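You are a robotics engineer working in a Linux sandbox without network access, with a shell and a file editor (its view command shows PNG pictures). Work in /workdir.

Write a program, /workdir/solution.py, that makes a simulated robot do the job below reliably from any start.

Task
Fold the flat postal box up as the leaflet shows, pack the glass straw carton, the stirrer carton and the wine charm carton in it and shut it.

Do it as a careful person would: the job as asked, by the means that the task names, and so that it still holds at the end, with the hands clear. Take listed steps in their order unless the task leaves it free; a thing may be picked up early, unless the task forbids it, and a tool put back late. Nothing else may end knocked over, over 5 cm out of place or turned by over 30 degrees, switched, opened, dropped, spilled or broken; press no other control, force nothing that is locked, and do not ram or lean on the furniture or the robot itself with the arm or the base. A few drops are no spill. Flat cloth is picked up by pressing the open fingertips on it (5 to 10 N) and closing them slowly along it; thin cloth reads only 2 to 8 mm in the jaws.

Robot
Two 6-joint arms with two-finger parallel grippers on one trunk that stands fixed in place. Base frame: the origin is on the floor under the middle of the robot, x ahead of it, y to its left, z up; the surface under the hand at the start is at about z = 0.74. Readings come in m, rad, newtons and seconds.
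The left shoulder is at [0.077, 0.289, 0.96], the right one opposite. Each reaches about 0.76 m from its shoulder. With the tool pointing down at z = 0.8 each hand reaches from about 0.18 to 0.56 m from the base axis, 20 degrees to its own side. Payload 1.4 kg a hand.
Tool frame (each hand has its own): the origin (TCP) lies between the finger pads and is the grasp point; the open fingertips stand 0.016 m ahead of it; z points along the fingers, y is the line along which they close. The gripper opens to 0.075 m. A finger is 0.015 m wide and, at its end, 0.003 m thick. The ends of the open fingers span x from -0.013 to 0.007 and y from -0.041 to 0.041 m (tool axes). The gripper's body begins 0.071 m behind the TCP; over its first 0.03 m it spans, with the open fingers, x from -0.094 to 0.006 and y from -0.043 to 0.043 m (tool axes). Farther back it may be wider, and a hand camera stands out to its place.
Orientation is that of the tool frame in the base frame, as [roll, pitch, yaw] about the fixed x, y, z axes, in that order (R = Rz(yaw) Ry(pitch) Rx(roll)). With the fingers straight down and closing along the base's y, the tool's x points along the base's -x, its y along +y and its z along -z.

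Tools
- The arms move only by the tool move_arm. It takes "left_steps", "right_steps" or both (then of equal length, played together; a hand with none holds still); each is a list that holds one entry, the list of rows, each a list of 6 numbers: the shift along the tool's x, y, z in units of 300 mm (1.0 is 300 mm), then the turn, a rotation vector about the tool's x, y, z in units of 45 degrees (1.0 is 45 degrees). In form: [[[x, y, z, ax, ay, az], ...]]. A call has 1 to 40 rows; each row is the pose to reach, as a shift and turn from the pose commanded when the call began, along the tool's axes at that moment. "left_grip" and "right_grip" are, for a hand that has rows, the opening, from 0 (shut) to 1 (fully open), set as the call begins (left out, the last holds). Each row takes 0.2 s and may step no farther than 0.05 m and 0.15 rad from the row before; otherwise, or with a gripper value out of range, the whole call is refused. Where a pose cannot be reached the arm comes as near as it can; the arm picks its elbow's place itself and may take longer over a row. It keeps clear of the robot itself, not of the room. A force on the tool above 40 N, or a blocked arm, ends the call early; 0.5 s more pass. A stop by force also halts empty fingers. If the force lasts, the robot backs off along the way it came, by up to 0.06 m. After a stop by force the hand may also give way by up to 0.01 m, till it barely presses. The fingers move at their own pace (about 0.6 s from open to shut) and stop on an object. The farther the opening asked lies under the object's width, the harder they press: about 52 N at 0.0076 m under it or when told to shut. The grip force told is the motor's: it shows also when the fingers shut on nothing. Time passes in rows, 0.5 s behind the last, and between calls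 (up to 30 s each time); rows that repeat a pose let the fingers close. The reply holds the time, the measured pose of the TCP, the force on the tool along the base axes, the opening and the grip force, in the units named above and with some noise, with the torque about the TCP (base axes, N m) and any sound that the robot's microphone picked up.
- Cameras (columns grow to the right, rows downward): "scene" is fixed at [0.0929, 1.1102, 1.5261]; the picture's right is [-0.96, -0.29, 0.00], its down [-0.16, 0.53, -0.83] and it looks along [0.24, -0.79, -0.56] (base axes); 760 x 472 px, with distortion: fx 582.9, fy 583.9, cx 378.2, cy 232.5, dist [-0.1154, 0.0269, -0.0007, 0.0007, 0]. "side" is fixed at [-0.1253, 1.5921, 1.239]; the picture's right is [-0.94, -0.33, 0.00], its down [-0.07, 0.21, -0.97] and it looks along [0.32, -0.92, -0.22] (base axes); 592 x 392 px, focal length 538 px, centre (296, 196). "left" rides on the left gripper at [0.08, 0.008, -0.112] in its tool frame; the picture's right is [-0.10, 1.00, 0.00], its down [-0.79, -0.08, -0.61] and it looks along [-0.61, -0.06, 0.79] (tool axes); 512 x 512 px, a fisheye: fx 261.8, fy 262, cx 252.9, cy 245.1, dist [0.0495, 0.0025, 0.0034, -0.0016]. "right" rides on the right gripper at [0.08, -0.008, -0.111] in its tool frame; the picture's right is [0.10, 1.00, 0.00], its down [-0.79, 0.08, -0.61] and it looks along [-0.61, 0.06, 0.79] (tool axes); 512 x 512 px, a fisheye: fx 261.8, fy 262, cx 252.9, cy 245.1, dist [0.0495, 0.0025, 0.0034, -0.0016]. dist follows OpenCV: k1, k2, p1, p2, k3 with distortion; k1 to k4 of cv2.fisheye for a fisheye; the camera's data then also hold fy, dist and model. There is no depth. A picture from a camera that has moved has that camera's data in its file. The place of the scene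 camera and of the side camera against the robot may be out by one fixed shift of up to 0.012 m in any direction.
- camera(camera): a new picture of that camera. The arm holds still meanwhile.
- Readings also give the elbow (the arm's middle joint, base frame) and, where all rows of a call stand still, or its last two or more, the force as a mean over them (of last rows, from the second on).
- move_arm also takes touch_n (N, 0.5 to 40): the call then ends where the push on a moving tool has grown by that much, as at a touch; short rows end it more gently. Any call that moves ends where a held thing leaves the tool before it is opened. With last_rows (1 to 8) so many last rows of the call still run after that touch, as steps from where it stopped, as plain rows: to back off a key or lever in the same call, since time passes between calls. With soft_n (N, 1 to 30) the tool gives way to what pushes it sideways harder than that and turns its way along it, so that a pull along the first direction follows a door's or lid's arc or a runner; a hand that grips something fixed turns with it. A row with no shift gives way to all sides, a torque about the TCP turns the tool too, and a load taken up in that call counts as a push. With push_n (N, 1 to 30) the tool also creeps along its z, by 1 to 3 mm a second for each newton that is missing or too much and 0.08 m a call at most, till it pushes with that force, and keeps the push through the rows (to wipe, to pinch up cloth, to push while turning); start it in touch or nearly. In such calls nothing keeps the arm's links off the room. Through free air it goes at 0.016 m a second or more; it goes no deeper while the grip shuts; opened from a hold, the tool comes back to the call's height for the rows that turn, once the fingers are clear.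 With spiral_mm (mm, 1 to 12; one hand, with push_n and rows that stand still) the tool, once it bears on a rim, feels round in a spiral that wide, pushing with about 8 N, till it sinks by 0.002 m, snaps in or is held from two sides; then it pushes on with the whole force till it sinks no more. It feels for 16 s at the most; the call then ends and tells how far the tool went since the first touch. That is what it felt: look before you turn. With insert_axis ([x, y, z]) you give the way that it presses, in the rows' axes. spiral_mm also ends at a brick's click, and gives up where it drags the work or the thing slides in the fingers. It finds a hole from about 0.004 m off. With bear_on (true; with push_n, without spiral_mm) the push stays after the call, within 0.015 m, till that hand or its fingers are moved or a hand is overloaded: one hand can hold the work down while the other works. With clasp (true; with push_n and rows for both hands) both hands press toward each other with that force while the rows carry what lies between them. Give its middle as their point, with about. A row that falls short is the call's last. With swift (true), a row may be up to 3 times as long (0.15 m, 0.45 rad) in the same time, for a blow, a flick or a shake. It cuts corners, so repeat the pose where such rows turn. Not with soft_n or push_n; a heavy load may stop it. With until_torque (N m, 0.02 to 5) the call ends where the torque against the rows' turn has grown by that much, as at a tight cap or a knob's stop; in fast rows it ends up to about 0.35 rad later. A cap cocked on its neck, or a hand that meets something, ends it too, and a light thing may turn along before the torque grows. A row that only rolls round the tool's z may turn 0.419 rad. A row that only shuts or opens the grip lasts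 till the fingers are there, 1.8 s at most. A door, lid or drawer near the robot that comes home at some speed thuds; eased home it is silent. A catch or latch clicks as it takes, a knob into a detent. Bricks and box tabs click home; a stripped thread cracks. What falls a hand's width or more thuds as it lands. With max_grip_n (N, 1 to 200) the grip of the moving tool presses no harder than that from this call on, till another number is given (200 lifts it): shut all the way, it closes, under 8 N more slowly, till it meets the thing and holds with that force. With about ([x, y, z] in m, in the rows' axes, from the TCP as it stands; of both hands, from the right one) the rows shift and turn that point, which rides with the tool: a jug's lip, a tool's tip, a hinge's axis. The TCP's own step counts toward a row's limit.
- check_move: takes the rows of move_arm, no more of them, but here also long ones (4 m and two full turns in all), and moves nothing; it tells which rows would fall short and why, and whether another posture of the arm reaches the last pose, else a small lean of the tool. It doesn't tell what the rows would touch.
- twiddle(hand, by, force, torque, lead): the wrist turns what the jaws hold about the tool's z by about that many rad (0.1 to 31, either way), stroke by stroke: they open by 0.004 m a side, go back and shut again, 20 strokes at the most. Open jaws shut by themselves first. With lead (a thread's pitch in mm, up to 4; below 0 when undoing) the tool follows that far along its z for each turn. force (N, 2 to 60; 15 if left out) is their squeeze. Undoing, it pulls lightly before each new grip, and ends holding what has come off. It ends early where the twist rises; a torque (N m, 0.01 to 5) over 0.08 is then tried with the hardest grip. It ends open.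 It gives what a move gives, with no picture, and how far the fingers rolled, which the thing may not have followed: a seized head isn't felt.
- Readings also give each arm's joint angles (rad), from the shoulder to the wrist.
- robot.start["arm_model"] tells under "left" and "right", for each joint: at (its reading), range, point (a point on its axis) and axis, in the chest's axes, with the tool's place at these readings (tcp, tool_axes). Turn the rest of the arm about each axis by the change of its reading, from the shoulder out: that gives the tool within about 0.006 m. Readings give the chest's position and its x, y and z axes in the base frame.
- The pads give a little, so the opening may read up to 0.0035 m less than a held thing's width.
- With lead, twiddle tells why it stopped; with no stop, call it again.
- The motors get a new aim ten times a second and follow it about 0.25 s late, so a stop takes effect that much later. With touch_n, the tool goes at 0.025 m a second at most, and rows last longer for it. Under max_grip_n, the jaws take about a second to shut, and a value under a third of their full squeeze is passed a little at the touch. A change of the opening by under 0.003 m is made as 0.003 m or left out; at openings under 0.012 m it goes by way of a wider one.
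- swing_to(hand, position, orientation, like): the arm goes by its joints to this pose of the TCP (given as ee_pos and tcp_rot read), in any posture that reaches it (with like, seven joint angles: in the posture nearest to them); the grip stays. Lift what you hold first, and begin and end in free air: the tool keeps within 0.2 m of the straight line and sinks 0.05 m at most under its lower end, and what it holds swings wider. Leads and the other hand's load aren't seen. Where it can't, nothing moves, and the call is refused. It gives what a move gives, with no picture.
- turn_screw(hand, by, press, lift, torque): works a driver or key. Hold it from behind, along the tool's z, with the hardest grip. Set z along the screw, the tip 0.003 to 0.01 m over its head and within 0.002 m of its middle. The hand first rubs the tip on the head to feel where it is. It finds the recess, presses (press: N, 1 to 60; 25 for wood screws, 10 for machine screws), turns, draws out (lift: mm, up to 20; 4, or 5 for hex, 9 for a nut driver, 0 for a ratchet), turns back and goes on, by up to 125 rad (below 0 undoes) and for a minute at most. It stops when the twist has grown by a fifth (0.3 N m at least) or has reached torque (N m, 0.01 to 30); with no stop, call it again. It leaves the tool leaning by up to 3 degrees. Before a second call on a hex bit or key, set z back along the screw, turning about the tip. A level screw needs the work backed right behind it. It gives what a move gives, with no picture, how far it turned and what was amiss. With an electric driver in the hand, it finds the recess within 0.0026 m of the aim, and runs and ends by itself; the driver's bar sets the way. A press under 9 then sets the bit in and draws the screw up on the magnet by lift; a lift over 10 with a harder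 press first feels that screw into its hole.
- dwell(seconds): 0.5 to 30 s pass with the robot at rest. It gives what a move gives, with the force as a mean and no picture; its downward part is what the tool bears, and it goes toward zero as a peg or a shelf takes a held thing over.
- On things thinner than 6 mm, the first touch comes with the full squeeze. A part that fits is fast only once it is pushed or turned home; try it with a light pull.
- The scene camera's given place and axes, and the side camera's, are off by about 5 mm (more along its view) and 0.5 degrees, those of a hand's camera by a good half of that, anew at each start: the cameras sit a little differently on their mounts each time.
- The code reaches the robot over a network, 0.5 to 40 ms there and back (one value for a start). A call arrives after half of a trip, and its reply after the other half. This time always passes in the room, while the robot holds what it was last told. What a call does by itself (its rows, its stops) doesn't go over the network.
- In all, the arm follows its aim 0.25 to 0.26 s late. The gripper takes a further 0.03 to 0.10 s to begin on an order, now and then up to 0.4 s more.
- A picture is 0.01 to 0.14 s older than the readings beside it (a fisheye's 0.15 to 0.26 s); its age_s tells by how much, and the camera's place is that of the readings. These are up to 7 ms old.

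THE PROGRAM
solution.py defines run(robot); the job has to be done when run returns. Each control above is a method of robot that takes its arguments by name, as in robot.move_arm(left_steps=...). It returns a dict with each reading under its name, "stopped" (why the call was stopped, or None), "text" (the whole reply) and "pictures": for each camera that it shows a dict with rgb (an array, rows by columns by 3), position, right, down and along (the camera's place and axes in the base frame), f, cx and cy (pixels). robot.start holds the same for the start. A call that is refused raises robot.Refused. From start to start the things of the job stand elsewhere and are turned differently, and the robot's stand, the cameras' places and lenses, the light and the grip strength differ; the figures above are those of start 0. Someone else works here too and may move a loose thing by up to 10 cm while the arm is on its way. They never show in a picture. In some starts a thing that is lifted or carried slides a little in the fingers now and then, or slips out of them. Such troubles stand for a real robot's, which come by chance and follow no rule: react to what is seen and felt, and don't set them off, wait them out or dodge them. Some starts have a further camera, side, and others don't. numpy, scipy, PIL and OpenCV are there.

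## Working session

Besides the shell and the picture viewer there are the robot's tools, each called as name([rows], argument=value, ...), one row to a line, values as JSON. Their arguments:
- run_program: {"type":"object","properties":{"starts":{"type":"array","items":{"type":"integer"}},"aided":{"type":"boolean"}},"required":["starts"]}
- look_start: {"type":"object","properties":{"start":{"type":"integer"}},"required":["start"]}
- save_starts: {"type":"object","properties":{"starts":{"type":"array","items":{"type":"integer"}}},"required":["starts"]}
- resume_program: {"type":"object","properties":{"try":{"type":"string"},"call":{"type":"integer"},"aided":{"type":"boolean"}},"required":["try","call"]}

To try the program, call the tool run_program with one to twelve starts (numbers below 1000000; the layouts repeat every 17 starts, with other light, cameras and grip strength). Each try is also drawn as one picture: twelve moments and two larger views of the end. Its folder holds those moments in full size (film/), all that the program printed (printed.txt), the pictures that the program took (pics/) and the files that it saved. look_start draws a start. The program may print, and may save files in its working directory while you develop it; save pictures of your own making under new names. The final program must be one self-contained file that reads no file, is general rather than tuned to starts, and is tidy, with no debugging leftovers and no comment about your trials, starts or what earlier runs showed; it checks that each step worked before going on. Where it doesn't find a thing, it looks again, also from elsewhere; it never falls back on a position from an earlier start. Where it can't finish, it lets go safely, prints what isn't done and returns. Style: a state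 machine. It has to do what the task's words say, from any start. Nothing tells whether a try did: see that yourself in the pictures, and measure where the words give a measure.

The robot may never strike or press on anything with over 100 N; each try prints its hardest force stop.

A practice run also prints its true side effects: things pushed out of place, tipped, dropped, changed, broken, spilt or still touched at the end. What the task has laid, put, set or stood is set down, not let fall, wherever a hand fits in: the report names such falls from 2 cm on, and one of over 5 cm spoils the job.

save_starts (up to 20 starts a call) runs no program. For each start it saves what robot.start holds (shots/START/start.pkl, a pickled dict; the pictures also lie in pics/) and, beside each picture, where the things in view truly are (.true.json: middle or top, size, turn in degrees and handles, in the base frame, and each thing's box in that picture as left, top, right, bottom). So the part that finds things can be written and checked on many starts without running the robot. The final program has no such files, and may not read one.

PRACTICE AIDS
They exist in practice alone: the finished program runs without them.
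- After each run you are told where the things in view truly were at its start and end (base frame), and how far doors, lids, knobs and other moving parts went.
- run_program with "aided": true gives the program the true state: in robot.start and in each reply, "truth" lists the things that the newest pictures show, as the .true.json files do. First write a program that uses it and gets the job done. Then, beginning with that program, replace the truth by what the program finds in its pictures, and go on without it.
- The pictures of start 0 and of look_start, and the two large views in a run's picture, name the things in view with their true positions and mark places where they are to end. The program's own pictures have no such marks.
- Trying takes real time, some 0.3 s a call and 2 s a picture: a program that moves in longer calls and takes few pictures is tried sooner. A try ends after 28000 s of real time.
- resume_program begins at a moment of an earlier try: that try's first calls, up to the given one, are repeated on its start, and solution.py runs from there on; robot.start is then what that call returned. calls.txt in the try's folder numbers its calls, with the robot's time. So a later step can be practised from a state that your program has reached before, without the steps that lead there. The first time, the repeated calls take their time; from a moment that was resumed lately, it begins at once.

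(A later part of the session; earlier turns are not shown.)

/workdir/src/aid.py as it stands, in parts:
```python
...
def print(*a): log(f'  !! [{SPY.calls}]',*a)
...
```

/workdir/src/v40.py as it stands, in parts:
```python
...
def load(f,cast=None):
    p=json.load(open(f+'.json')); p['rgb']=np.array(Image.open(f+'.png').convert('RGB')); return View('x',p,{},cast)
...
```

View /workdir/m.png

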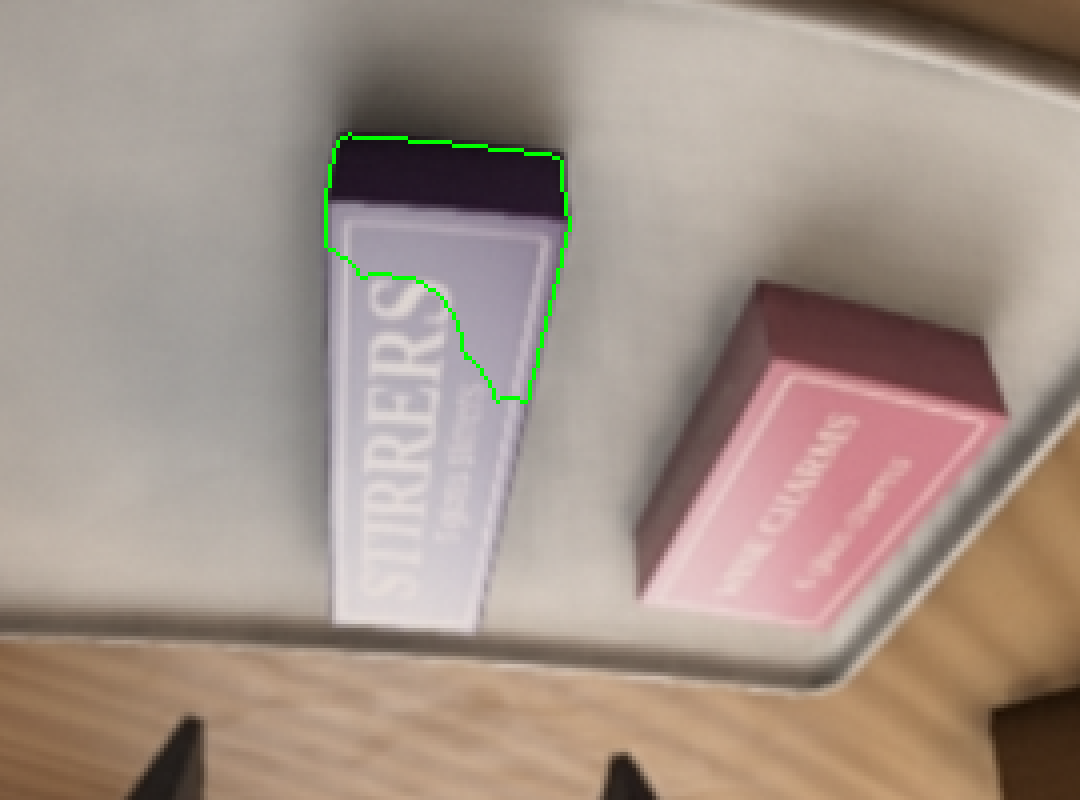

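```bash
cd /workdir/src; cat aid.py | head -120; cat tr.py; cat e_motion.py
```

```text
# ---- development only
import pickle,time,glob,traceback
np.set_printoptions(precision=3,suppress=True,linewidth=200)
LOG=open('log.txt','w'); EVENTS=[]; SNAPS={}
def log(*a): __builtins__['print'](*a,file=LOG,flush=True) if isinstance(__builtins__,dict) else __builtins__.print(*a,file=LOG,flush=True)
def print(*a): log(f'  !! [{SPY.calls}]',*a)
def short(angles,names=None): return ' '.join(f'{n}={a:.0f}' for n,a in angles.items() if (n in names if names is not None else abs(a)>0.6))
class Spy:
    def __init__(s,robot): s.robot,s.start,s.Refused=robot,robot.start,robot.Refused; s.calls=0; s.seen={}; s.rec=[]; s.note(robot.start,'start',{})
    def note(s,r,name,a):
        s.last=r; s.now={t['name']:t for t in r.get('truth') or []}; s.seen.update(s.now)
        if name not in ('start','camera'):
            A=JOB.scene.arms; s.rec.append(dict(call=s.calls,name=name,time=r['time'],angles=true_angles(s.now),place=true_place(s.now) if 'flat postal box' in s.now else None,box=JOB.scene.box,
              ways={h:vars(A[h].way) for h in SIDE},points={h:A[h].point for h in SIDE},r={k:v for k,v in r.items() if k not in('pictures','truth','text')},cartons={n:t for n,t in s.now.items() if 'carton' in n}))
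        for k in r:
            if k=='heard' or 'reach' in k or 'leant' in k or k=='stopped' and r[k]: log(f'   [{s.calls}] {k[:22]}: {str(r[k])[:110]}')
    def __getattr__(s,name):
        def call(**a):
            s.calls+=1; r=getattr(s.robot,name)(**a); s.note(r,name,a); return r
        return call
def plain(o):
    if isinstance(o,Room): return ('@','Room',dict(heights=o.heights,edge=o.edge))
    if isinstance(o,Tracker): return ('@','Tracker',dict(belief=tuple(o.belief),doubts=dict(o.doubts),usual=dict(o.usual_quality),fixed=set(o.fixed)))
    if isinstance(o,(Arm,Way,Scene,Carton)): return ('@',type(o).__name__,plain(vars(o)))
    if isinstance(o,View): return ('@','View',o.id)
    if isinstance(o,Load): return None
    if type(o) is dict: return {k:plain(v) for k,v in o.items()}
    if type(o) is list: return [plain(v) for v in o]
    return o
def revive(o):
    if type(o) is tuple and len(o)==3 and isinstance(o[0],str) and o[0]=='@':
        if o[1]=='Room': return Room(**o[2])
        if o[1]=='Tracker': return o[2]
        x=object.__new__(globals()[o[1]]); vars(x).update(revive(o[2])); return x
    if type(o) is dict: return {k:revive(v) for k,v in o.items()}
    if type(o) is list: return [revive(v) for v in o]
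    return o
def spy_on(cls,name,before=None,after=None):
    f=getattr(cls,name)
    def g(self,*a,**k):
        if before: before(self,*a,**k)
        r=f(self,*a,**k)
        if after: after(self,r,*a,**k)
        return r
    g.__name__=name; setattr(cls,name,g)
def viewed(view,r,camera,picture,arms,usual=None):
    p=dict(picture); p['rgb']=cv2.imencode('.png',np.ascontiguousarray(p['rgb'][...,::-1]))[1]; view.id=sum(e[0]=='see' for e in EVENTS)
    EVENTS.append(('see',camera,p,dict(call=SPY.calls,truth=dict(SPY.now),seen=dict(SPY.seen),arms={h:{k:v for k,v in vars(a).items() if k!='way'} for h,a in arms.items()},carried=bool(JOB.scene.carried),usual=usual)))
spy_on(View,'__init__',after=viewed)
DEPTH=[0]
def recorded(cls,name):
    f=getattr(cls,name)
    def g(self,*a):
        if not DEPTH[0]: EVENTS.append(('call',name,plain([JOB.scene.cartons.index(x) if isinstance(x,Carton) else x for x in a])))
        DEPTH[0]+=1
        try: return f(self,*a)
        finally: DEPTH[0]-=1
    setattr(cls,name,g)
for _n in 'put assume fix expect follow search calibrate resolve'.split(): recorded(Tracker,_n)
for _n in 'find furnish see_grip'.split(): recorded(Scene,_n)
def place_error():
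    if 'flat postal box' not in SPY.seen: return ''
    d=place_of(JOB.scene.box)-true_place(SPY.seen); return 'err %.0f %.0f %.1f'%(d[0]*1e3,d[1]*1e3,wrap(d[2]))
QS=[]
spy_on(Tracker,'accept',lambda t,m:QS.append(m.view.name[0]+'%.1f'%quality(m)))
def qs(): s=' '.join(QS); QS.clear(); return s
spy_on(Tracker,'follow',after=lambda t,r,v:r or log(f'   [{SPY.calls}] view {v.id} {v.name} does not fit'))
spy_on(Tracker,'search',after=lambda t,r,v:log(f'   [{SPY.calls}] search',r,qs(),place_error()))
spy_on(Tracker,'calibrate',after=lambda t,r,v:log(f'   [{SPY.calls}] calibrate',r,len(v),qs(),place_error()))
def found(scene,r,c,views,*a):
    T=SPY.seen.get(c.name)
    if not r or len(views)==1: log(f'   [{SPY.calls}] {c.name[:7]}',r,'' if not r or not T or 'yaw' not in T else 'err %s %.0f tilt %.0f'%(np.round((apply(c.pose,UP*c.size[2]/2)-T['centre'])*1e3),(azimuth(c.pose[:3,0])-T['yaw']+90)%180-90,T['tilt']))
spy_on(Scene,'find',after=found)
spy_on(Carton,'shows_at',after=lambda c,r,*a:r or log(f'   [{SPY.calls}] {c.name[:7]} does not show'))
GRIP=[0]
spy_on(Scene,'see_grip',lambda s,v:GRIP.__setitem__(0,s.carried.grip),lambda s,r,v:log('   grip slid',np.round((s.carried.grip.point-GRIP[0].point)*1e3,1),np.round(np.degrees(rotation_vector(s.carried.grip.axes@GRIP[0].axes.T)),1)))
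def planned(job,plan,make):
    R=job.scene.box[:3,:3]; z=lambda st:next(iter(st.path(job.scene).values()))[0].way.axes[:,2]@R
    HEAD.append(f'plan {plan.score:.1f} {plan.worker.hand[0]} z{np.round(z(plan.worker),1)} at {np.round(place_of(job.scene.box),2)}')
def peak(first,names):
    return ' '.join(f"^{max([k['angles'][n] for k in SPY.rec if k['call']>first and n in k['angles']],default=-1):.0f}" for n in names)
MARK=[0]; HEAD=[]
def counted(job,what,most): MARK[0]=SPY.calls; log(f'[{SPY.calls}] t={job.hands.time:.0f} cpu={time.process_time():.0f} {what}')
def released(job,r,expected):
    T=true_angles(SPY.seen); A=job.angles
    log('  ',' '.join(HEAD),'->',peak(MARK[0],expected),'|',' '.join(f'{n} {A[n]:.0f}/{T.get(n,np.nan):.0f}' for n in A if n in expected or abs(A[n]-T.get(n,A[n]))>7),'|',qs(),place_error()); HEAD.clear()
spy_on(Job,'prepare',after=planned); spy_on(Job,'count',counted); spy_on(Job,'review',after=released)
spy_on(Eyes,'sees_into_box',after=lambda e,r:log(f'   [{SPY.calls}] sees into box',r,'open' if r else ''))
spy_on(Hands,'push_round',after=lambda h,r,*a,**k:r or log('  slipped',SPY.calls))
class Enough(BaseException): pass
def snap(name):
    def before(job):
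        if SPY.calls not in SNAPS: SNAPS[SPY.calls]=dict(state=name,scene=plain(job.scene),tries=dict(job.tries),seen=dict(SPY.seen),heard=job.hands.heard,casts=dict(job.eyes.casts))
        if name==globals().get('UNTIL'): raise Enough
    return before
for _n in UNDONE: spy_on(Job,_n,snap(_n))
def run(robot):
    global SPY,JOB
    SPY=Spy(robot); JOB=job=Job(SPY)
    try:
        if 'RESUME' in globals():
            def when(r): return abs([k['time'] for k in pickle.load(open(f'/workdir/runs/{r[0]}/rec.pkl','rb')) if k['call']<=r[1]][-1]-robot.start['time'])
            R=min(RESUME,key=when) if isinstance(RESUME,list) else RESUME; log('resume',R)
            k=pickle.load(open(f'/workdir/runs/{R[0]}/snaps.pkl','rb'))[R[1]]; SPY.calls=R[1]; SPY.seen={**k['seen'],**SPY.seen}; job.hands.heard=k['heard']
            old=vars(revive(k['scene'])); job.scene.arms.update(old.pop('arms')); t=old.pop('tracker'); vars(job.scene).update(old)
            for c in job.scene.cartons: c.berth=getattr(c,'berth',None)
            job.tracker.belief=Belief(*t['belief']); job.tracker.usual_quality.update(t['usual']); job.tracker.fixed=t.get('fixed',set()); job.eyes.casts=k.get('casts',{}); job.survey=getattr(job,k['state']); job.stage=job.survey; job.survey=lambda:job.stage
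            EVENTS.append(('resume',k['scene']))
        experiment(job) if 'experiment' in globals() else job.run()
    except Enough: log('enough')
    except Exception: log(traceback.format_exc()[-900:])
    finally:
        log(f'end [{SPY.calls}] t={job.hands.time:.0f} cpu={time.process_time():.0f}',short(true_angles(SPY.seen)))
        for n,o in dict(events=EVENTS,snaps=SNAPS,rec=SPY.rec).items(): pickle.dump(o,open(n+'.pkl','wb'))
# tr.py run from to [angles,..] : per-call trace in the true box frame
import sys,pickle,numpy as np
exec(open('/workdir/src/a_geometry.py').read()); exec(open('/workdir/src/b_arm.py').read())
np.set_printoptions(precision=1,suppress=True,linewidth=200)
R=pickle.load(open(f'/workdir/runs/{sys.argv[1]}/rec.pkl','rb')); a,b=int(sys.argv[2]),int(sys.argv[3])
names=(sys.argv[4] if len(sys.argv)>4 else 'front,top,inner').split(','); hands=sys.argv[5:] or ['left','right']
place=None; last={}
for k,n in zip(R,R[1:]):
    if k['place'] is not None: place=k['place']
    if not a<=k['call']<=b: continue
    B=inverse(k['box']); s=f"{k['call']} {k['name'][:2]} "+' '.join(f"{k['angles'].get(x,np.nan):.0f}" for x in names)
    d=apply(B,on_table(place)[:3,3])*1e3; s+=f" box({d[0]:.1f},{d[1]:.1f},{wrap(place[2]-place_of(k['box'])[2]):.1f})"
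    for h in hands:
        w=k['ways'][h]; p=apply(B,w['point'])*1e3
        if h in last and np.allclose(last[h],np.r_[w['point'],w['force'],k['r'][h+'_opening']],atol=2e-4): continue
        last[h]=np.r_[w['point'],w['force'],k['r'][h+'_opening']]
        rd=pose(k['r'][h+'_ee_pos'],Rotation.from_euler('xyz',k['r'][h+'_tcp_rot']).as_matrix())
        e=B[:3,:3]@(n['points'][h]-w['point'])*1e3 if np.allclose(n['ways'][h]['at'],w['at']) else np.full(3,np.nan)
        s+=f" | {h[0]} {p} e{e} F{B[:3,:3]@w['force']} o{k['r'][h+'_opening']*1e3:.1f}"
    print(s.replace('  ',' ').replace('  ',' '),k['r'].get('heard',''))
# ======================================================================== motion

PARK = {hand: Way([0.37, 0.08 + 0.31 * side, 1.03], about(Y, -20) @ DOWN) for hand, side in SIDE.items()}
EASY_JOINTS = LIMITS[0] + [0.12, 0.12, 0.8, 0.12, 0.12, 0.12], LIMITS[1] - 0.12


def rows_between(start, end):
    """Commanded poses from start to end, each within what one row may do."""
    change = change_to(start, end)
    count = int(max(norm(change[:3]) / 0.048, norm(change[3:]) / 0.145)) + 1
    return [start @ nudge(change * (k + 1) / count) for k in range(count)]


def steps_of(start, poses):
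    return [[(change_to(start, end) / np.repeat([0.3, np.pi / 4], 3)).tolist() for end in poses]]


class Hands:
    """Moves the two arms: round what stands on the table, and against the card with a given force."""

    def __init__(self, robot, scene):
        self.robot, self.scene, self.arms = robot, scene, scene.arms
        self.time, self.heard = robot.start['time'], ''
        self.random = np.random.default_rng(0)

    def __getitem__(self, hand):
        return self.arms[hand]

    def call(self, control, **arguments):
        try:
            reply = getattr(self.robot, control)(**arguments)
        except self.robot.Refused as refusal:
            raise Trouble(f'{control} was refused: {refusal}') from refusal
        self.time = reply['time']
        self.heard += str(reply.get('heard', ''))
        for arm in self.arms.values():
            arm.read(reply)
        return reply

    def wait(self, seconds):
        self.call('dwell', seconds=seconds)

    def picture(self, camera):
        return self.robot.camera(camera=camera)['pictures'][camera]

    def move(self, paths, grips=None, step=0.025, turn=0.1, sense=None, **options):
        """Take each hand through its list of ways; `grips` are openings that are set as the move begins."""
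        commands = {}
        for hand, ways in paths.items():
            arm, poses = self[hand], [self[hand].command]
            for goal in ways:
                for way in arm.way.steps_to(goal, step, turn):
                    poses += rows_between(poses[-1], arm.aim(way, sense))
            commands[hand] = poses[1:]
        self.play(commands, grips or {}, options)

    def play(self, commands, grips, options):
        """Send commanded poses to the robot, and go on with them where a call ends early for no grave reason."""
        while commands:
            count = max(map(len, commands.values()))
            commands = {hand: poses + poses[-1:] * (count - len(poses)) for hand, poses in commands.items()}
            arguments, done = dict(options), min(count, 40)
            for hand, poses in commands.items():
                arguments[hand + '_steps'] = steps_of(self[hand].command, poses[:done])
                if hand in grips:
                    self[hand].grip = grips[hand]
                    arguments[hand + '_grip'] = grips[hand] / WIDE
            reply, grips = self.call('move_arm', **arguments), {}
            slip = re.search(r'row (\d+).*left the tool', reply['stopped'] or '')
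            if slip and not self.scene.carried:
                done = min(int(slip[1]), done) - 1
                commands = {hand: commands.get(hand, [arm.command] * count) for hand, arm in self.arms.items()}
                for arm in self.arms.values():
                    arm.command, arm.adrift = arm.reading, True
            else:
                done, lack = self.rows_played(reply, done)
                for hand, poses in commands.items():
                    before, last = ([self[hand].command] + poses)[done - 1:done + 1]
                    back = change_to(last, before)
                    self[hand].command = last @ nudge(back * min(lack / (norm(back[:3]) + 1e-6), 1))
                    commands[hand] = list(self[hand].command @ inverse(last) @ poses)
            commands = {hand: rows_between(self[hand].command, poses[done]) + poses[done + 1:]
                        for hand, poses in commands.items() if done < count}

    def rows_played(self, reply, sent):
        """With which row a call ended, and how far short of it; raises Trouble if that is far or if it was stopped."""
        shorts = np.array(re.findall(r'row (\d+):[^;]*; short by ([\d.]+) m and ([\d.]+) rad', reply['text']), float)
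        if reply['stopped'] or (shorts.reshape(-1, 3)[:, 1:] > [0.02, 0.12]).any():
            for arm in self.arms.values():
                arm.forget_aim()
            raise Trouble(reply['stopped'] or 'an arm fell short of its way')
        for arm in self.arms.values():
            arm.adrift |= len(shorts) > 0
        return (int(shorts[0, 0]), shorts[0, 1]) if len(shorts) else (sent, 0)

    def grip(self, hand, opening, force=200):
        self.play({hand: [self[hand].command] * 3}, {hand: opening}, {'max_grip_n': force})

    def settle(self, hand):
        """Give the arm its aim outright, since shifts from an unknown command would keep its error."""
        arm = self[hand]
        command = arm.aim(arm.way)
        like = np.insert(arm.joints, 2, 0).tolist()
        orientation = Rotation.from_matrix(command[:3, :3]).as_euler('xyz').tolist()
        reply = self.call('swing_to', hand=hand, position=command[:3, 3].tolist(), orientation=orientation, like=like)
        arm.command, arm.adrift = command, False
        self.rows_played(reply, 0)

    def route(self, hand, goal, opening):
        """Ways to the goal that keep clear of the box, the other arm and everything else."""
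        scene, start = self.scene, self[hand].way
        other, panels = self[OTHER[hand]].balls, scene.box @ panel_poses(scene.angles)

        def clearance(joints):
            balls, radii = arm_balls(hand, joints, opening), RADII
            between_arms = apart(balls, other) - 0.015
            if scene.carried:
                load = apply(links_at(hand, joints).tool, scene.carried.balls)
                balls, radii = np.hstack([balls, load]), np.r_[RADII, [0.015] * load.shape[1]]
            gaps = np.minimum(panel_gaps(balls, panels).min(1), np.minimum(scene.room.gaps(balls), balls[..., 2] - TABLE))
            return np.minimum((gaps - radii).min(1), between_arms), balls[:, 0]

        def raised(way, shift):
            return np.clip(solve_arm(hand, way.shifted(shift).tool)[0], *EASY_JOINTS)

        def detours():
            yield []
            park = raised(PARK[hand], NOTHING)
            for height in (0.05, 0.11, 0.18):
                first, last = raised(start, UP * height), raised(goal, UP * height)
                yield from ([first], [last], [first, last], [first, park, last])
            for k in range(150):
                shifts = self.random.normal([0, 0.04 * SIDE[hand], 0.1], 0.06, (2, 3))
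                yield [raised(start, shifts[0])] + [park] * (k % 2) + [raised(goal, shifts[1])]

        ends = solve_arm(hand, np.array([start.tool, goal.tool]))[0]
        (end_gaps, end_tips), best, least_lack = clearance(ends), None, 0.012
        for detour in detours():
            corners, path = [ends[0], *detour, ends[1]], []
            for a, b in zip(corners, corners[1:]):
                count = int(np.abs((b - a) * [1.5, 1.5, 1.3, 1, 1, 0.6]).max() / 0.07) + 1
                path += list(np.linspace(a, b, count + 1)[1:])
            gaps, tips = clearance(np.array(path))
            lack = (np.minimum(0.022, (end_gaps + 0.2 * cdist(tips, end_tips)).min(1)) - 0.003 - gaps).max()
            if lack < least_lack:
                best, least_lack = np.array(path), lack
            if lack <= 0:
                break
        if best is None:
            raise Trouble(f'there is no free way for the {hand} arm')
        return [Way(apply(tool, goal.at), tool[:3, :3], at=goal.at) for tool in links_at(hand, best).tool]

    def travel(self, hand, goal, opening=None):
        arm = self[hand]
        if opening is not None and opening < arm.grip:
            self.grip(hand, opening)
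        grips = {} if opening in (None, arm.grip) else {hand: opening}
        ways = self.route(hand, goal, max(arm.opening, opening or 0))
        self.move({hand: ways}, grips, step=0.04, turn=0.14)
        if arm.adrift:
            self.settle(hand)

    def park(self, hand):
        if norm(self[hand].way.tool - PARK[hand].tool).max() > 0.002:
            self.travel(hand, PARK[hand])

    def press(self, hand, way):
        """Come down on a way from above, gently, and then push with its force."""
        above = [way.shifted(UP * height) for height in (0.012, 0.005, 0.001)]
        self.move({hand: above + [way.pushing(-UP * 3), way]})

    def lift(self, hand, height=0.06):
        way = self[hand].way.shifted()
        self.move({hand: [way, way, way.shifted(UP * height)]})

    def follow(self, hand, stops, leeway, step=0.008):
        """Go through the stops, and make up for the arm's give by up to `leeway` along each of the box's axes."""
        arm, axes, ahead = self[hand], self.scene.box[:3, :3], np.zeros(3)
        for stop in stops:
            most = np.array(leeway(stop))
            for attempt in range(5):
                ahead = np.clip(ahead, -most, most)
                grips = {} if stop.opening == arm.grip else {hand: stop.opening}
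                self.move({hand: [stop.way.adjusted(axes @ ahead)]}, grips, step=step)
                error = (arm.point - stop.way.point) @ axes
                ahead -= 0.7 * error
                if norm(error[most > 0.01]) < 0.004 + 0.001 * attempt:
                    break

    def push_round(self, hand, stops, name, step=0.006, keep=0.6, most=8):
        """Turn a panel through the stops, in steps from where the hand has got to, with the force that it takes.

        Returns whether the hand came to the end without slipping off.
        """
        arm, ways = self[hand], [stop.way for stop in stops]
        normals = [self.scene.box[:3, :3] @ hinge(name, stop.angles).normal for stop in stops]
        marks = np.cumsum([0] + [norm(b.point - apply(a.tool, b.at)) for a, b in zip(ways, ways[1:])])
        end = marks[-1]

        def place(distance):
            position = np.interp(distance, marks, np.arange(len(ways)))
            i = min(int(position), len(ways) - 2)
            share = position - i
            return ways[i].toward(ways[i + 1], share), unit(normals[i] * (1 - share) + normals[i + 1] * share)

        aim, extra, offset = 0, 0, NOTHING
        for count in range(int(end / step * 1.6) + 12):
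            way, normal = place(aim)
            before, after = place(min(aim, end - 0.002) - 0.004)[0], place(aim + 0.002)[0]
            tangent = unit(after.point - apply(before.tool, after.at))
            sense = (solve_arm(hand, after.tool)[0] - solve_arm(hand, before.tool)[0]) / 0.002 if count else None
            self.move({hand: [way.adjusted(offset, normal * extra)]}, step=step * 1.5, sense=sense)
            lag = (way.point - arm.point) @ tangent
            aside = arm.point - way.point + lag * tangent
            if norm(aside) > 0.016 or lag < -0.025:
                return False
            if aim == end and lag < 0.003:
                return True
            if count:
                stiffness = 1 / ((jacobian(hand, arm.joints)[:, :3] @ normal) ** 2 / STIFFNESS).sum()
                extra = np.clip(extra + 0.6 * max(200, stiffness) * lag, -3, most)
            offset, aim = aside * keep, min(max(aim - lag, 0) + step, end)
        return False
```

```bash
cd /workdir/runs; grep -h -A3 "folding wing" 115*/log.txt 111*/log.txt 110*/log.txt | grep "wing_. [0-9]*/" | grep -v "lifting" | sed 's/.*plan/plan/' | cut -c1-150 | grep "\^1" | head -70; grep -h "^end" 115*/log.txt 111*/log.txt 110*/log.txt | grep -o "wing.*"
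```

```text
plan 1.6 r z[ 0.2 -0.3 -0.9] at [  0.54   0.14 159.35] -> ^169 | wing_l 99/100 | l1.3 r1.2 r1.2 r0.9 err 1 1 0.1
plan 1.8 l z[ 0.   0.5 -0.8] at [  0.55   0.13 160.23] -> ^169 | wing_r 100/100 | r1.4 l1.1 l0.8 l0.7 err 3 0 -0.0
plan 1.6 r z[ 0.3 -0.6 -0.7] at [  0.55   0.14 159.08] -> ^172 | wing_l 100/102 | l0.9 r1.0 l0.8 l0.7 err -2 1 0.4
plan 1.9 l z[ 0.   0.5 -0.8] at [  0.55   0.13 161.36] -> ^166 | wing_r 96/98 | r1.2 l1.0 l0.6 l0.8 err -1 -4 -0.5
plan 1.6 r z[ 0.3 -0.5 -0.8] at [  0.54   0.18 160.45] -> ^171 | wing_l 101/101 | l1.2 r1.2 l1.1 r1.3 err -1 -7 -0.4
plan 1.4 l z[ 0.   0.3 -0.9] at [  0.54   0.18 159.96] -> ^163 | wing_r 96/96 | r1.2 l1.0 l0.9 l1.0 err 1 -8 -1.2
plan 1.5 r z[ 0.  -0.3 -0.9] at [  0.55   0.13 160.19] -> ^170 | wing_l 98/100 | l0.9 r0.7 l0.8 l0.5 err 2 -0 -0.2
plan 1.9 l z[ 0.   0.5 -0.8] at [  0.55   0.13 161.37] -> ^172 | wing_r 99/101 | r1.1 l0.8 l0.7 l0.5 err 2 -4 -0.1
plan 1.7 r z[ 0.3 -0.5 -0.8] at [  0.54   0.16 159.52] -> ^169 | wing_l 98/100 | l1.1 r1.2 l1.1 r1.0 err 5 -2 0.2
plan 1.5 l z[ 0.   0.5 -0.8] at [  0.54   0.16 159.25] -> ^160 | wing_r 93/94 | r0.7 l1.1 l0.7 l1.1 err 6 -3 0.1
plan 1.6 r z[ 0.2 -0.3 -0.9] at [  0.54   0.13 159.32] -> ^172 | wing_l 102/102 | l1.2 r1.3 r1.2 r1.1 err -0 -2 -0.0
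plan 1.9 l z[ 0.   0.5 -0.8] at [  0.54   0.12 160.92] -> ^162 | wing_r 96/95 | r0.9 l1.1 l1.0 l0.8 err 1 -3 -1.1
plan 1.7 r z[ 0.3 -0.5 -0.8] at [  0.54   0.13 159.64] -> ^172 | inner 93/85 wing_l 100/102 | l1.1 r1.3 l1.0 r1.2 err 0 -0 -0.0
plan 1.8 l z[ 0.   0.5 -0.8] at [  0.55   0.13 158.65] -> ^165 | inner 93/85 wing_r 96/97 | r1.3 l1.1 l0.7 l0.7 err 1 -2 0.1
plan 1.2 r z[ 0.3 -0.5 -0.8] at [  0.53   0.13 159.61] -> ^169 | wing_l 100/100 | l1.2 r1.1 l1.1 r1.0 err 6 -2 -0.0
plan 1.9 l z[ 0.   0.5 -0.8] at [  0.53   0.13 160.07] -> ^164 | wing_r 97/97 | r1.3 l1.1 l0.9 l0.9 err 8 -3 -0.2
plan 1.6 r z[-0.2 -0.3 -0.9] at [  0.55   0.14 158.53] -> ^170 | wing_l 99/100 | l1.0 r1.2 l1.2 r1.0 err 6 -0 0.7
plan 1.8 l z[ 0.   0.5 -0.8] at [  0.55   0.13 159.45] -> ^163 | wing_r 95/96 | r1.3 l1.3 l1.1 l1.1 err 6 -3 0.1
plan 1.6 r z[ 0.2 -0.3 -0.9] at [  0.54   0.13 159.25] -> ^171 | wing_l 101/101 | l1.0 r1.2 r1.1 r1.0 err -3 -0 -0.3
plan 1.9 l z[ 0.   0.7 -0.7] at [  0.55   0.1  163.77] -> ^166 | wing_r 98/98 | r0.6 l1.3 l0.7 l0.7 err -1 -5 -2.5
plan 1.3 r z[ 0.3 -0.5 -0.8] at [  0.53   0.14 160.3 ] -> ^172 | wing_l 102/102 | l0.9 r1.3 l0.7 r1.1 err -3 -2 0.1
plan 1.9 l z[ 0.   0.5 -0.8] at [  0.53   0.14 160.8 ] -> ^168 | wing_r 99/100 | r1.1 l1.2 l0.9 l0.8 err -3 -1 0.0
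plan 1.7 r z[ 0.3 -0.5 -0.8] at [  0.54   0.13 158.79] -> ^171 | wing_l 100/101 | l1.2 r1.3 l1.1 r1.2 err -2 3 0.5
plan 1.8 l z[ 0.   0.5 -0.8] at [  0.55   0.13 159.14] -> ^162 | wing_r 98/96 | r1.3 l1.2 l0.9 l1.1 err -2 2 0.2
plan 1.8 r z[ 0.  -0.5 -0.8] at [  0.57   0.07 172.02] -> ^170 | wing_l 100/100 | l0.9 r0.8 r0.7 r0.8 err -5 5 1.7
plan 1.9 l z[ 0.   0.5 -0.8] at [  0.57   0.07 171.27] -> ^166 | wing_r 99/98 | r0.7 l0.9 l0.9 l0.9 err -4 5 1.4
plan 1.7 r z[ 0.3 -0.5 -0.8] at [  0.54   0.16 159.5 ] -> ^169 | wing_l 100/100 | l1.2 r1.1 l1.0 r0.9 err 1 -6 -0.1
plan 1.4 l z[ 0.   0.5 -0.8] at [  0.54   0.16 159.12] -> ^162 | wing_r 95/95 | r0.6 l1.0 l0.7 l1.0 err 2 -8 -0.4
plan 1.7 r z[ 0.3 -0.5 -0.8] at [  0.54   0.13 159.29] -> ^172 | wing_l 101/102 | l0.9 r1.0 l1.0 r1.0 err 2 -6 -0.1
plan 1.8 l z[ 0.   0.5 -0.8] at [  0.54   0.13 158.71] -> ^169 | wing_r 100/100 | r1.1 l1.1 l0.7 l0.7 err 3 -6 -0.3
plan 1.7 r z[ 0.3 -0.5 -0.8] at [  0.54   0.14 160.15] -> ^171 | wing_l 100/101 | l0.9 r1.2 l0.7 r0.9 err 6 -3 -0.2
plan 1.9 l z[ 0.   0.5 -0.8] at [  0.55   0.13 161.27] -> ^168 | wing_r 99/99 | r1.1 l1.1 l0.7 l0.7 err 8 -5 -0.8
plan 1.7 r z[ 0.3 -0.5 -0.8] at [  0.54   0.14 159.33] -> ^168 | wing_l 98/99 | l1.2 r1.3 l1.1 r1.2 err -9 1 0.2
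plan 1.8 l z[ 0.   0.5 -0.8] at [  0.54   0.13 159.21] -> ^156 | wing_r 92/92 | r0.9 l1.2 l0.8 l1.0 r0.8 err -10 -1 -0.5
plan 1.6 r z[ 0.3 -0.5 -0.8] at [  0.55   0.14 160.7 ] -> ^170 | wing_l 101/100 | l1.1 r1.1 l1.1 r1.3 err 4 -6 -0.2
plan 1.8 l z[ 0.   0.5 -0.8] at [  0.55   0.14 160.36] -> ^170 | wing_r 100/101 | r1.5 l1.1 l0.8 l0.8 err 6 -5 -0.2
plan 1.6 r z[ 0.2 -0.3 -0.9] at [  0.55   0.14 157.8 ] -> ^169 | wing_l 100/100 | l1.2 r1.2 r1.1 r1.1 err -9 -1 0.7
plan 1.7 l z[ 0.   0.5 -0.8] at [  0.55   0.13 158.59] -> ^160 | wing_r 94/95 | r1.4 l1.2 l1.0 l1.1 err -8 -2 0.3
plan 1.7 r z[ 0.3 -0.5 -0.8] at [  0.54   0.13 159.67] -> ^169 | wing_l 100/100 | l1.0 r1.1 l0.9 r0.9 err 2 4 0.2
plan 1.9 l z[ 0.   0.5 -0.8] at [  0.54   0.12 161.64] -> ^166 | wing_r 100/98 | r0.8 l1.0 l0.9 l0.9 err 1 -1 -1.6
plan 1.7 r z[ 0.3 -0.5 -0.8] at [  0.54   0.18 160.29] -> ^172 | wing_l 101/101 | l1.0 r0.9 l1.0 r1.0 err -6 -1 -0.4
plan 1.4 l z[ 0.   0.5 -0.8] at [  0.54   0.18 160.43] -> ^169 | wing_r 98/99 | r1.1 l1.1 l0.8 l1.1 err -4 -3 -0.3
plan 1.7 r z[ 0.3 -0.5 -0.8] at [  0.54   0.13 159.07] -> ^168 | wing_l 98/99 | l1.2 r1.3 l1.0 r1.1 err -3 4 0.5
plan 1.8 l z[ 0.   0.5 -0.8] at [  0.54   0.13 158.57] -> ^162 | wing_r 96/96 | r1.3 l1.0 l0.9 l0.7 err -3 4 0.4
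wing_r=99 back=88 ear_lf=90 side_l=90 ear_lb=91 lid=95 wing_l=100 flap=85
wing_l=101 wing_r=96 flap=88
wing_r=95 ear_lb=92 lid=94 flap=85 wing_l=100
wing_l=100 lid=92 wing_r=101 flap=88
wing_r=94 wing_l=100 flap=86
wing_l=101 lid=94 flap=85 wing_r=95
wing_l=102 lid=95 flap=85 ear_rb=92 wing_r=96
wing_l=100 lid=95 flap=85 wing_r=97
wing_l=100 wing_r=96 flap=88
wing_l=100 lid=94 flap=86 wing_r=97
wing_l=102 lid=94 flap=86 ear_rb=93 wing_r=99
wing_l=101 lid=94 flap=86 wing_r=96 ear_rb=92
wing_l=100 ear_rb=92 lid=92 flap=87 wing_r=97
wing_l=100 top=88 lid=95 inner=92 side_r=91 wing_r=94 ear_rb=91 flap=85 ear_rf=90
wing_r=100 lid=94 flap=85 wing_l=101
wing_l=103 lid=38 flap=74 wing_r=98
wing_r=90 ear_lb=92 wing_l=99 lid=94 flap=85
wing_l=100 lid=94 flap=85 wing_r=100
wing_l=21 ear_rb=95 lid=-1
wing_l=100 lid=94 flap=86 ear_rb=92 wing_r=94
wing_r=98 wing_l=99 lid=93 flap=87
wing_l=101 lid=92 wing_r=99 flap=88
wing_l=99 wing_r=95 lid=93 flap=87
```

```bash
cd /workdir/src; cat c_box.py
```

```text
# ======================================================================== the box
# The box's frame lies under the middle of its floor: x points to the lid, y to the left side, z up.
# A panel is given as it lies in the flat blank; its angle counts from there, toward the inside.
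# The floor's own angle tips the whole box over its front crease.

CARD = 0.003
Panel = namedtuple('Panel', 'parent crease axis outline')
Hinge = namedtuple('Hinge', 'point outward normal axis')


def _panels():
    def mirrored(points):
        return [(x, -y) for x, y in points][::-1]

    def whole(half):
        return half + mirrored(half)

    side = [(-0.0732, 0.1015), (0.0732, 0.1015), (0.0732, 0.1548), (-0.0732, 0.1548)]
    back_ear = [(0.0732, 0.1035), (0.132, 0.1035), (0.132, 0.1425), (0.112, 0.1535), (0.0732, 0.1535)]
    front_ear = [(-x, y) for x, y in back_ear][::-1]
    wing = [(0.134, 0.097), (0.266, 0.097), (0.249, 0.142), (0.187, 0.142), (0.171, 0.135), (0.156, 0.125),
            (0.143, 0.112)]
    inner = [(-0.1363, 0.0985), (-0.188, 0.0975), (-0.188, 0.074), (-0.191, 0.072), (-0.191, 0.042), (-0.188, 0.04)]
    table = {
        'floor': (None, (-0.0766, 0), -Y, whole([(0.0766, 0.1015), (-0.0766, 0.1015)])),
        'side_l': ('floor', (0, 0.1015), X, side),
        'side_r': ('floor', (0, -0.1015), -X, mirrored(side)),
        'ear_lf': ('side_l', (-0.0732, 0), Y, front_ear),
        'ear_rf': ('side_r', (-0.0732, 0), Y, mirrored(front_ear)),
        'ear_lb': ('side_l', (0.0732, 0), -Y, back_ear),
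        'ear_rb': ('side_r', (0.0732, 0), -Y, mirrored(back_ear)),
        'front': ('floor', (-0.0766, 0), Y, whole([(-0.0766, 0.1025), (-0.1296, 0.1025)])),
        'top': ('front', (-0.1296, 0), Y, whole([(-0.1296, 0.0985), (-0.1363, 0.0985)])),
        'inner': ('top', (-0.1363, 0), Y, whole(inner)),
        'back': ('floor', (0.0766, 0), -Y, whole([(0.1297, 0.1015), (0.0766, 0.1015)])),
        'lid': ('back', (0.1297, 0), -Y, whole([(0.273, 0.097), (0.1297, 0.097)])),
        'wing_l': ('lid', (0, 0.097), X, wing),
        'wing_r': ('lid', (0, -0.097), -X, mirrored(wing)),
        'flap': ('lid', (0.273, 0), -Y, whole([(0.318, 0.079), (0.273, 0.091)])),
    }
    return {name: Panel(parent, np.array([*crease, CARD / 2]), axis, np.array(outline))
            for name, (parent, crease, axis, outline) in table.items()}


PANELS = _panels()
NUMBER = {name: number for number, name in enumerate(PANELS)}
HINGES = list(PANELS)[1:]
SIDES, WINGS = ('side_l', 'side_r'), ('wing_l', 'wing_r')
EARS = ('ear_lf', 'ear_rf', 'ear_lb', 'ear_rb')
FRONT_WALL = ('front', 'top', 'inner')
PANEL_LOW = np.array([[*panel.outline.min(0), 0] for panel in PANELS.values()])
PANEL_HIGH = np.array([[*panel.outline.max(0), CARD] for panel in PANELS.values()])


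def panel_poses(angles):
    """For each panel, the pose that carries it from the flat blank to its place in the box's frame."""
    return _panel_poses(tuple(angles.get(name, 0) for name in PANELS))


@lru_cache(4000)
def _panel_poses(angles):
    poses = []
    for panel, angle in zip(PANELS.values(), angles):
        turn, parent = about(panel.axis, angle), poses[NUMBER[panel.parent]] if panel.parent else np.eye(4)
        poses.append(parent @ pose(panel.crease - turn @ panel.crease, turn))
    return np.array(poses)


def panel_pose(name, angles):
    return panel_poses(angles)[NUMBER[name]]


def hinge(name, angles):
    """A point of a panel's crease, the way from there to its free edge, its inner normal and its axis."""
    matrix, panel = panel_pose(name, angles), PANELS[name]
    axis, normal = matrix[:3, :3] @ panel.axis, matrix[:3, 2]
    return Hinge(apply(matrix, panel.crease), cross(normal, axis), normal, axis)


def with_children(name):
    return [name] + [member for child in HINGES if PANELS[child].parent == name for member in with_children(child)]


def panel_gaps(points, poses):
    """How far points (..., n, 3) are from each of the panels at poses (..., panels, 4, 4): (..., panels, n)."""
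    local = (points[..., None, :, :] - poses[..., None, :3, 3]) @ poses[..., :3, :3]
    beyond = np.maximum(PANEL_LOW[:, None] - local, local - PANEL_HIGH[:, None])
    return norm(np.maximum(beyond, 0)) + np.minimum(beyond.max(-1), 0)


def outline_points(angles):
    """Points round all the panels, in the box's frame."""
    points = []
    for panel, matrix in zip(PANELS.values(), panel_poses(angles)):
        for a, b in zip(panel.outline, np.roll(panel.outline, -1, 0)):
            line = np.linspace(a, b, int(norm(b - a) / 0.04) + 1, endpoint=False)
            points.append(apply(matrix, np.c_[line, np.zeros(len(line))]))
    points = np.vstack(points)
    return points[np.unique(np.round(points / 0.012), axis=0, return_index=True)[1]]
```

```bash
cd /workdir/src; cat > t40.py <<'E'
import sys,pickle,glob,numpy as np
np.set_printoptions(precision=1,suppress=True,linewidth=200)
for d in sorted(sum([glob.glob('/workdir/runs/'+a+'*') for a in sys.argv[1:]],[])):
    R=pickle.load(open(d+'/rec.pkl','rb'))
    for i,k in enumerate(R):
        s=k['r'].get('stopped')
        if s and 'force' in s:
            h='left' if 'left' in s else 'right'
            print(d.split('/')[-1],k['call'],s[:32])
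            for q in R[i-3:i+1]:
                w=q['ways'][h]; print('    ',q['call'],q['name'][:4],'F',np.array(q['r'][h+'_contact_force']),'cmd',w['force'],'o %.1f'%(q['r'][h+'_opening']*1e3),'g %.0f'%q['r'][h+'_grasp_force'],'tilt %.0f'%np.degrees(np.arcsin(w['axes'][2,1])),{n:round(a) for n,a in q['angles'].items() if n[:4] in('side','wing') and 0.5<abs(a)<80})
E
python3 t40.py 115 111 | cut -c1-170
```

```text
111_start21 96 stopped in row 1 (left hand): th
     93 move F [ 2.4 -6.4 20.7] cmd [ -2.7   5.6 -22.5] o 66.4 g 6 tilt -8 {'side_r': 22}
     94 move F [ 5.6 -7.4 20.3] cmd [ -2.6   5.3 -22.7] o 62.3 g 11 tilt -11 {'side_r': 26}
     95 move F [ 8.  -6.4 19.2] cmd [ -2.3   4.7 -22.8] o 61.8 g 9 tilt -15 {'side_r': 30}
     96 move F [ 3.1 -0.2  0.5] cmd [ -1.9   3.9 -23. ] o 57.2 g 0 tilt -19 {'side_r': 12}
111_start28 53 stopped in row 1 (left hand): th
     50 move F [-5.5 -5.  21.2] cmd [  4.7   4.1 -21.4] o 67.0 g 12 tilt -5 {'side_l': 10}
     51 move F [-6.9 -4.6 19.5] cmd [  4.9   4.2 -20.5] o 66.6 g 11 tilt -8 {'side_l': 14}
     52 move F [-10.4  -3.2  21.4] cmd [  5.1   4.4 -20.5] o 66.2 g 9 tilt -11 {'side_l': 18}
     53 move F [ 2.3 -1.6 -0.3] cmd [  5.2   4.5 -20.6] o 61.9 g 0 tilt -15 {'side_l': 5}
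111_start41 1202 stopped in row 2 (left hand): th
     1199 move F [-6.  11.9 14.4] cmd [-0.2 -1.8 -4. ] o 0.0 g 44 tilt -32 {}
     1200 move F [-3.7 13.1 17.2] cmd [-0.2 -1.8 -4. ] o 0.0 g 44 tilt -32 {}
     1201 move F [-4.5 19.7 27.6] cmd [-0.2 -1.6 -4.9] o 0.0 g 44 tilt -32 {}
     1202 move F [0.2 2.  4.2] cmd [-0.2 -1.6 -4.9] o 0.0 g 0 tilt -32 {}
115_start35 98 stopped in row 1 (left hand): th
     95 move F [ 6.   6.8 19.8] cmd [ -1.7  -5.8 -22.9] o 66.2 g 7 tilt 8 {'side_l': 26}
     96 move F [ 1.4  5.3 19.3] cmd [ -1.5  -5.1 -23. ] o 61.4 g 10 tilt 11 {'side_l': 30}
     97 move F [ 3.6  5.  20.8] cmd [ -1.3  -4.4 -23.2] o 61.1 g 8 tilt 15 {'side_l': 34}
     98 move F [2.4 0.1 0.4] cmd [ -1.   -3.5 -23.3] o 56.6 g 0 tilt 19 {'side_l': 14}
115_start35 293 stopped in row 2 (left hand): th
     289 dwel F [-3.1  4.2  0.6] cmd [0. 0. 0.] o 74.9 g 0 tilt 2 {'side_r': 10}
     291 move F [ 0.   3.6 17.6] cmd [  0.    0.1 -16. ] o 74.6 g 0 tilt 2 {'side_r': 10}
     292 move F [ 0.   1.8 16.6] cmd [  0.    0.1 -16. ] o 68.5 g 4 tilt 2 {'side_r': 10}
     293 move F [ 1.1 -1.6  0.7] cmd [  1.7   5.8 -24. ] o 64.6 g 0 tilt 2 {'side_r': 11}
115_start35 317 stopped in row 1 (left hand): th
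     314 move F [ 1.8 -9.4 20.5] cmd [  1.7   5.8 -23. ] o 65.6 g 7 tilt -5 {'side_r': 20}
     315 move F [-1.2 -8.3 19.2] cmd [  1.7   5.9 -22.7] o 62.4 g 7 tilt -8 {'side_r': 24}
     316 move F [-0.9 -8.3 20.5] cmd [  1.6   5.5 -22.8] o 59.8 g 8 tilt -11 {'side_r': 28}
     317 move F [ 1.1 -1.   0.8] cmd [  1.4   4.8 -22.9] o 48.6 g 0 tilt -15 {'side_r': 11}
115_start35 857 stopped in row 11 (left hand): t
     853 move F [ 1.4 -0.9  0.8] cmd [0. 0. 0.] o 0.0 g 45 tilt -0 {'wing_r': 20}
     854 move F [-1.8 -1.6  1.8] cmd [0. 0. 0.] o 0.0 g 46 tilt -0 {'wing_r': 20}
     855 dwel F [-2.  -1.3  1.1] cmd [0. 0. 0.] o 0.0 g 45 tilt -0 {'wing_r': 20}
     857 move F [-0.3  0.5 -0.1] cmd [-1.3 -3.6 -1.3] o 0.6 g 0 tilt -0 {'wing_r': 20}
115_start40 114 stopped in row 1 (left hand): th
     111 move F [ 0.  -0.4 18.4] cmd [  0.1  -0.1 -16. ] o 74.7 g 0 tilt -2 {'side_l': 17}
     112 move F [-1.   0.7 18.1] cmd [  0.1  -0.1 -16. ] o 68.1 g 5 tilt -2 {'side_l': 17}
     113 move F [-5.1  5.8 22.3] cmd [  4.4  -4.1 -24. ] o 63.9 g 16 tilt -2 {'side_l': 18}
     114 move F [-0.5  1.   0.3] cmd [  4.4  -4.1 -23.8] o 58.7 g 0 tilt -0 {'side_l': 18}
115_start40 254 stopped in row 1 (left hand): th
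     251 move F [ 9.5 -5.2 21.2] cmd [ -4.2   4.3 -23.6] o 69.5 g 7 tilt -2 {'side_r': 22}
     252 move F [ 4.7 -5.1 19.8] cmd [ -4.1   4.1 -23.5] o 65.3 g 12 tilt -5 {'side_r': 25}
     253 move F [ 8. -5. 21.] cmd [ -3.6   3.6 -23.5] o 65.1 g 10 tilt -8 {'side_r': 29}
     254 move F [ 0.3 -0.7  0.5] cmd [ -3.    3.  -23.6] o 60.3 g 0 tilt -11 {'side_r': 16}
115_start42 53 stopped in row 1 (left hand): th
     50 move F [-11.6   4.4  20.9] cmd [  5.9  -2.6 -20.5] o 65.3 g 11 tilt 8 {'side_l': 13}
     51 move F [-10.7   4.8  22.4] cmd [  6.1  -2.6 -20.5] o 64.7 g 9 tilt 11 {'side_l': 18}
     52 move F [-12.2   3.7  20.7] cmd [  6.3  -2.7 -20.6] o 64.4 g 7 tilt 15 {'side_l': 22}
     53 move F [ 1.3 -0.1  0.7] cmd [  6.   -2.6 -20.7] o 60.5 g 0 tilt 19 {'side_l': 5}
115_start58 73 stopped in row 1 (left hand): th
     70 move F [-2.5  7.6 24.2] cmd [  2.7  -5.5 -22.6] o 66.2 g 11 tilt 5 {'side_l': 16}
     71 move F [-7.6  7.2 23.1] cmd [  2.7  -5.6 -22.2] o 65.9 g 10 tilt 8 {'side_l': 20}
     72 move F [-7.1  8.7 22.4] cmd [  2.7  -5.7 -22.4] o 65.3 g 7 tilt 11 {'side_l': 24}
     73 move F [ 1.8 -0.1  0.6] cmd [  2.5  -5.2 -22.5] o 61.0 g 0 tilt 15 {'side_l': 8}
115_start58 290 stopped in row 1 (left hand): th
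     287 move F [-0.9  0.9 17.8] cmd [ -0.    0.1 -16. ] o 69.7 g 9 tilt 2 {'side_r': 12}
     288 move F [ 5.7 -7.8 23.1] cmd [ -3.    5.2 -24. ] o 69.4 g 9 tilt 2 {'side_r': 13}
     289 move F [ 6.5 -7.3 23.1] cmd [ -3.    5.2 -23.7] o 69.4 g 7 tilt 0 {'side_r': 15}
     290 move F [ 1.7 -1.4  0.4] cmd [ -3.    5.2 -23.4] o 65.1 g 0 tilt -2 {'side_r': 14}
```

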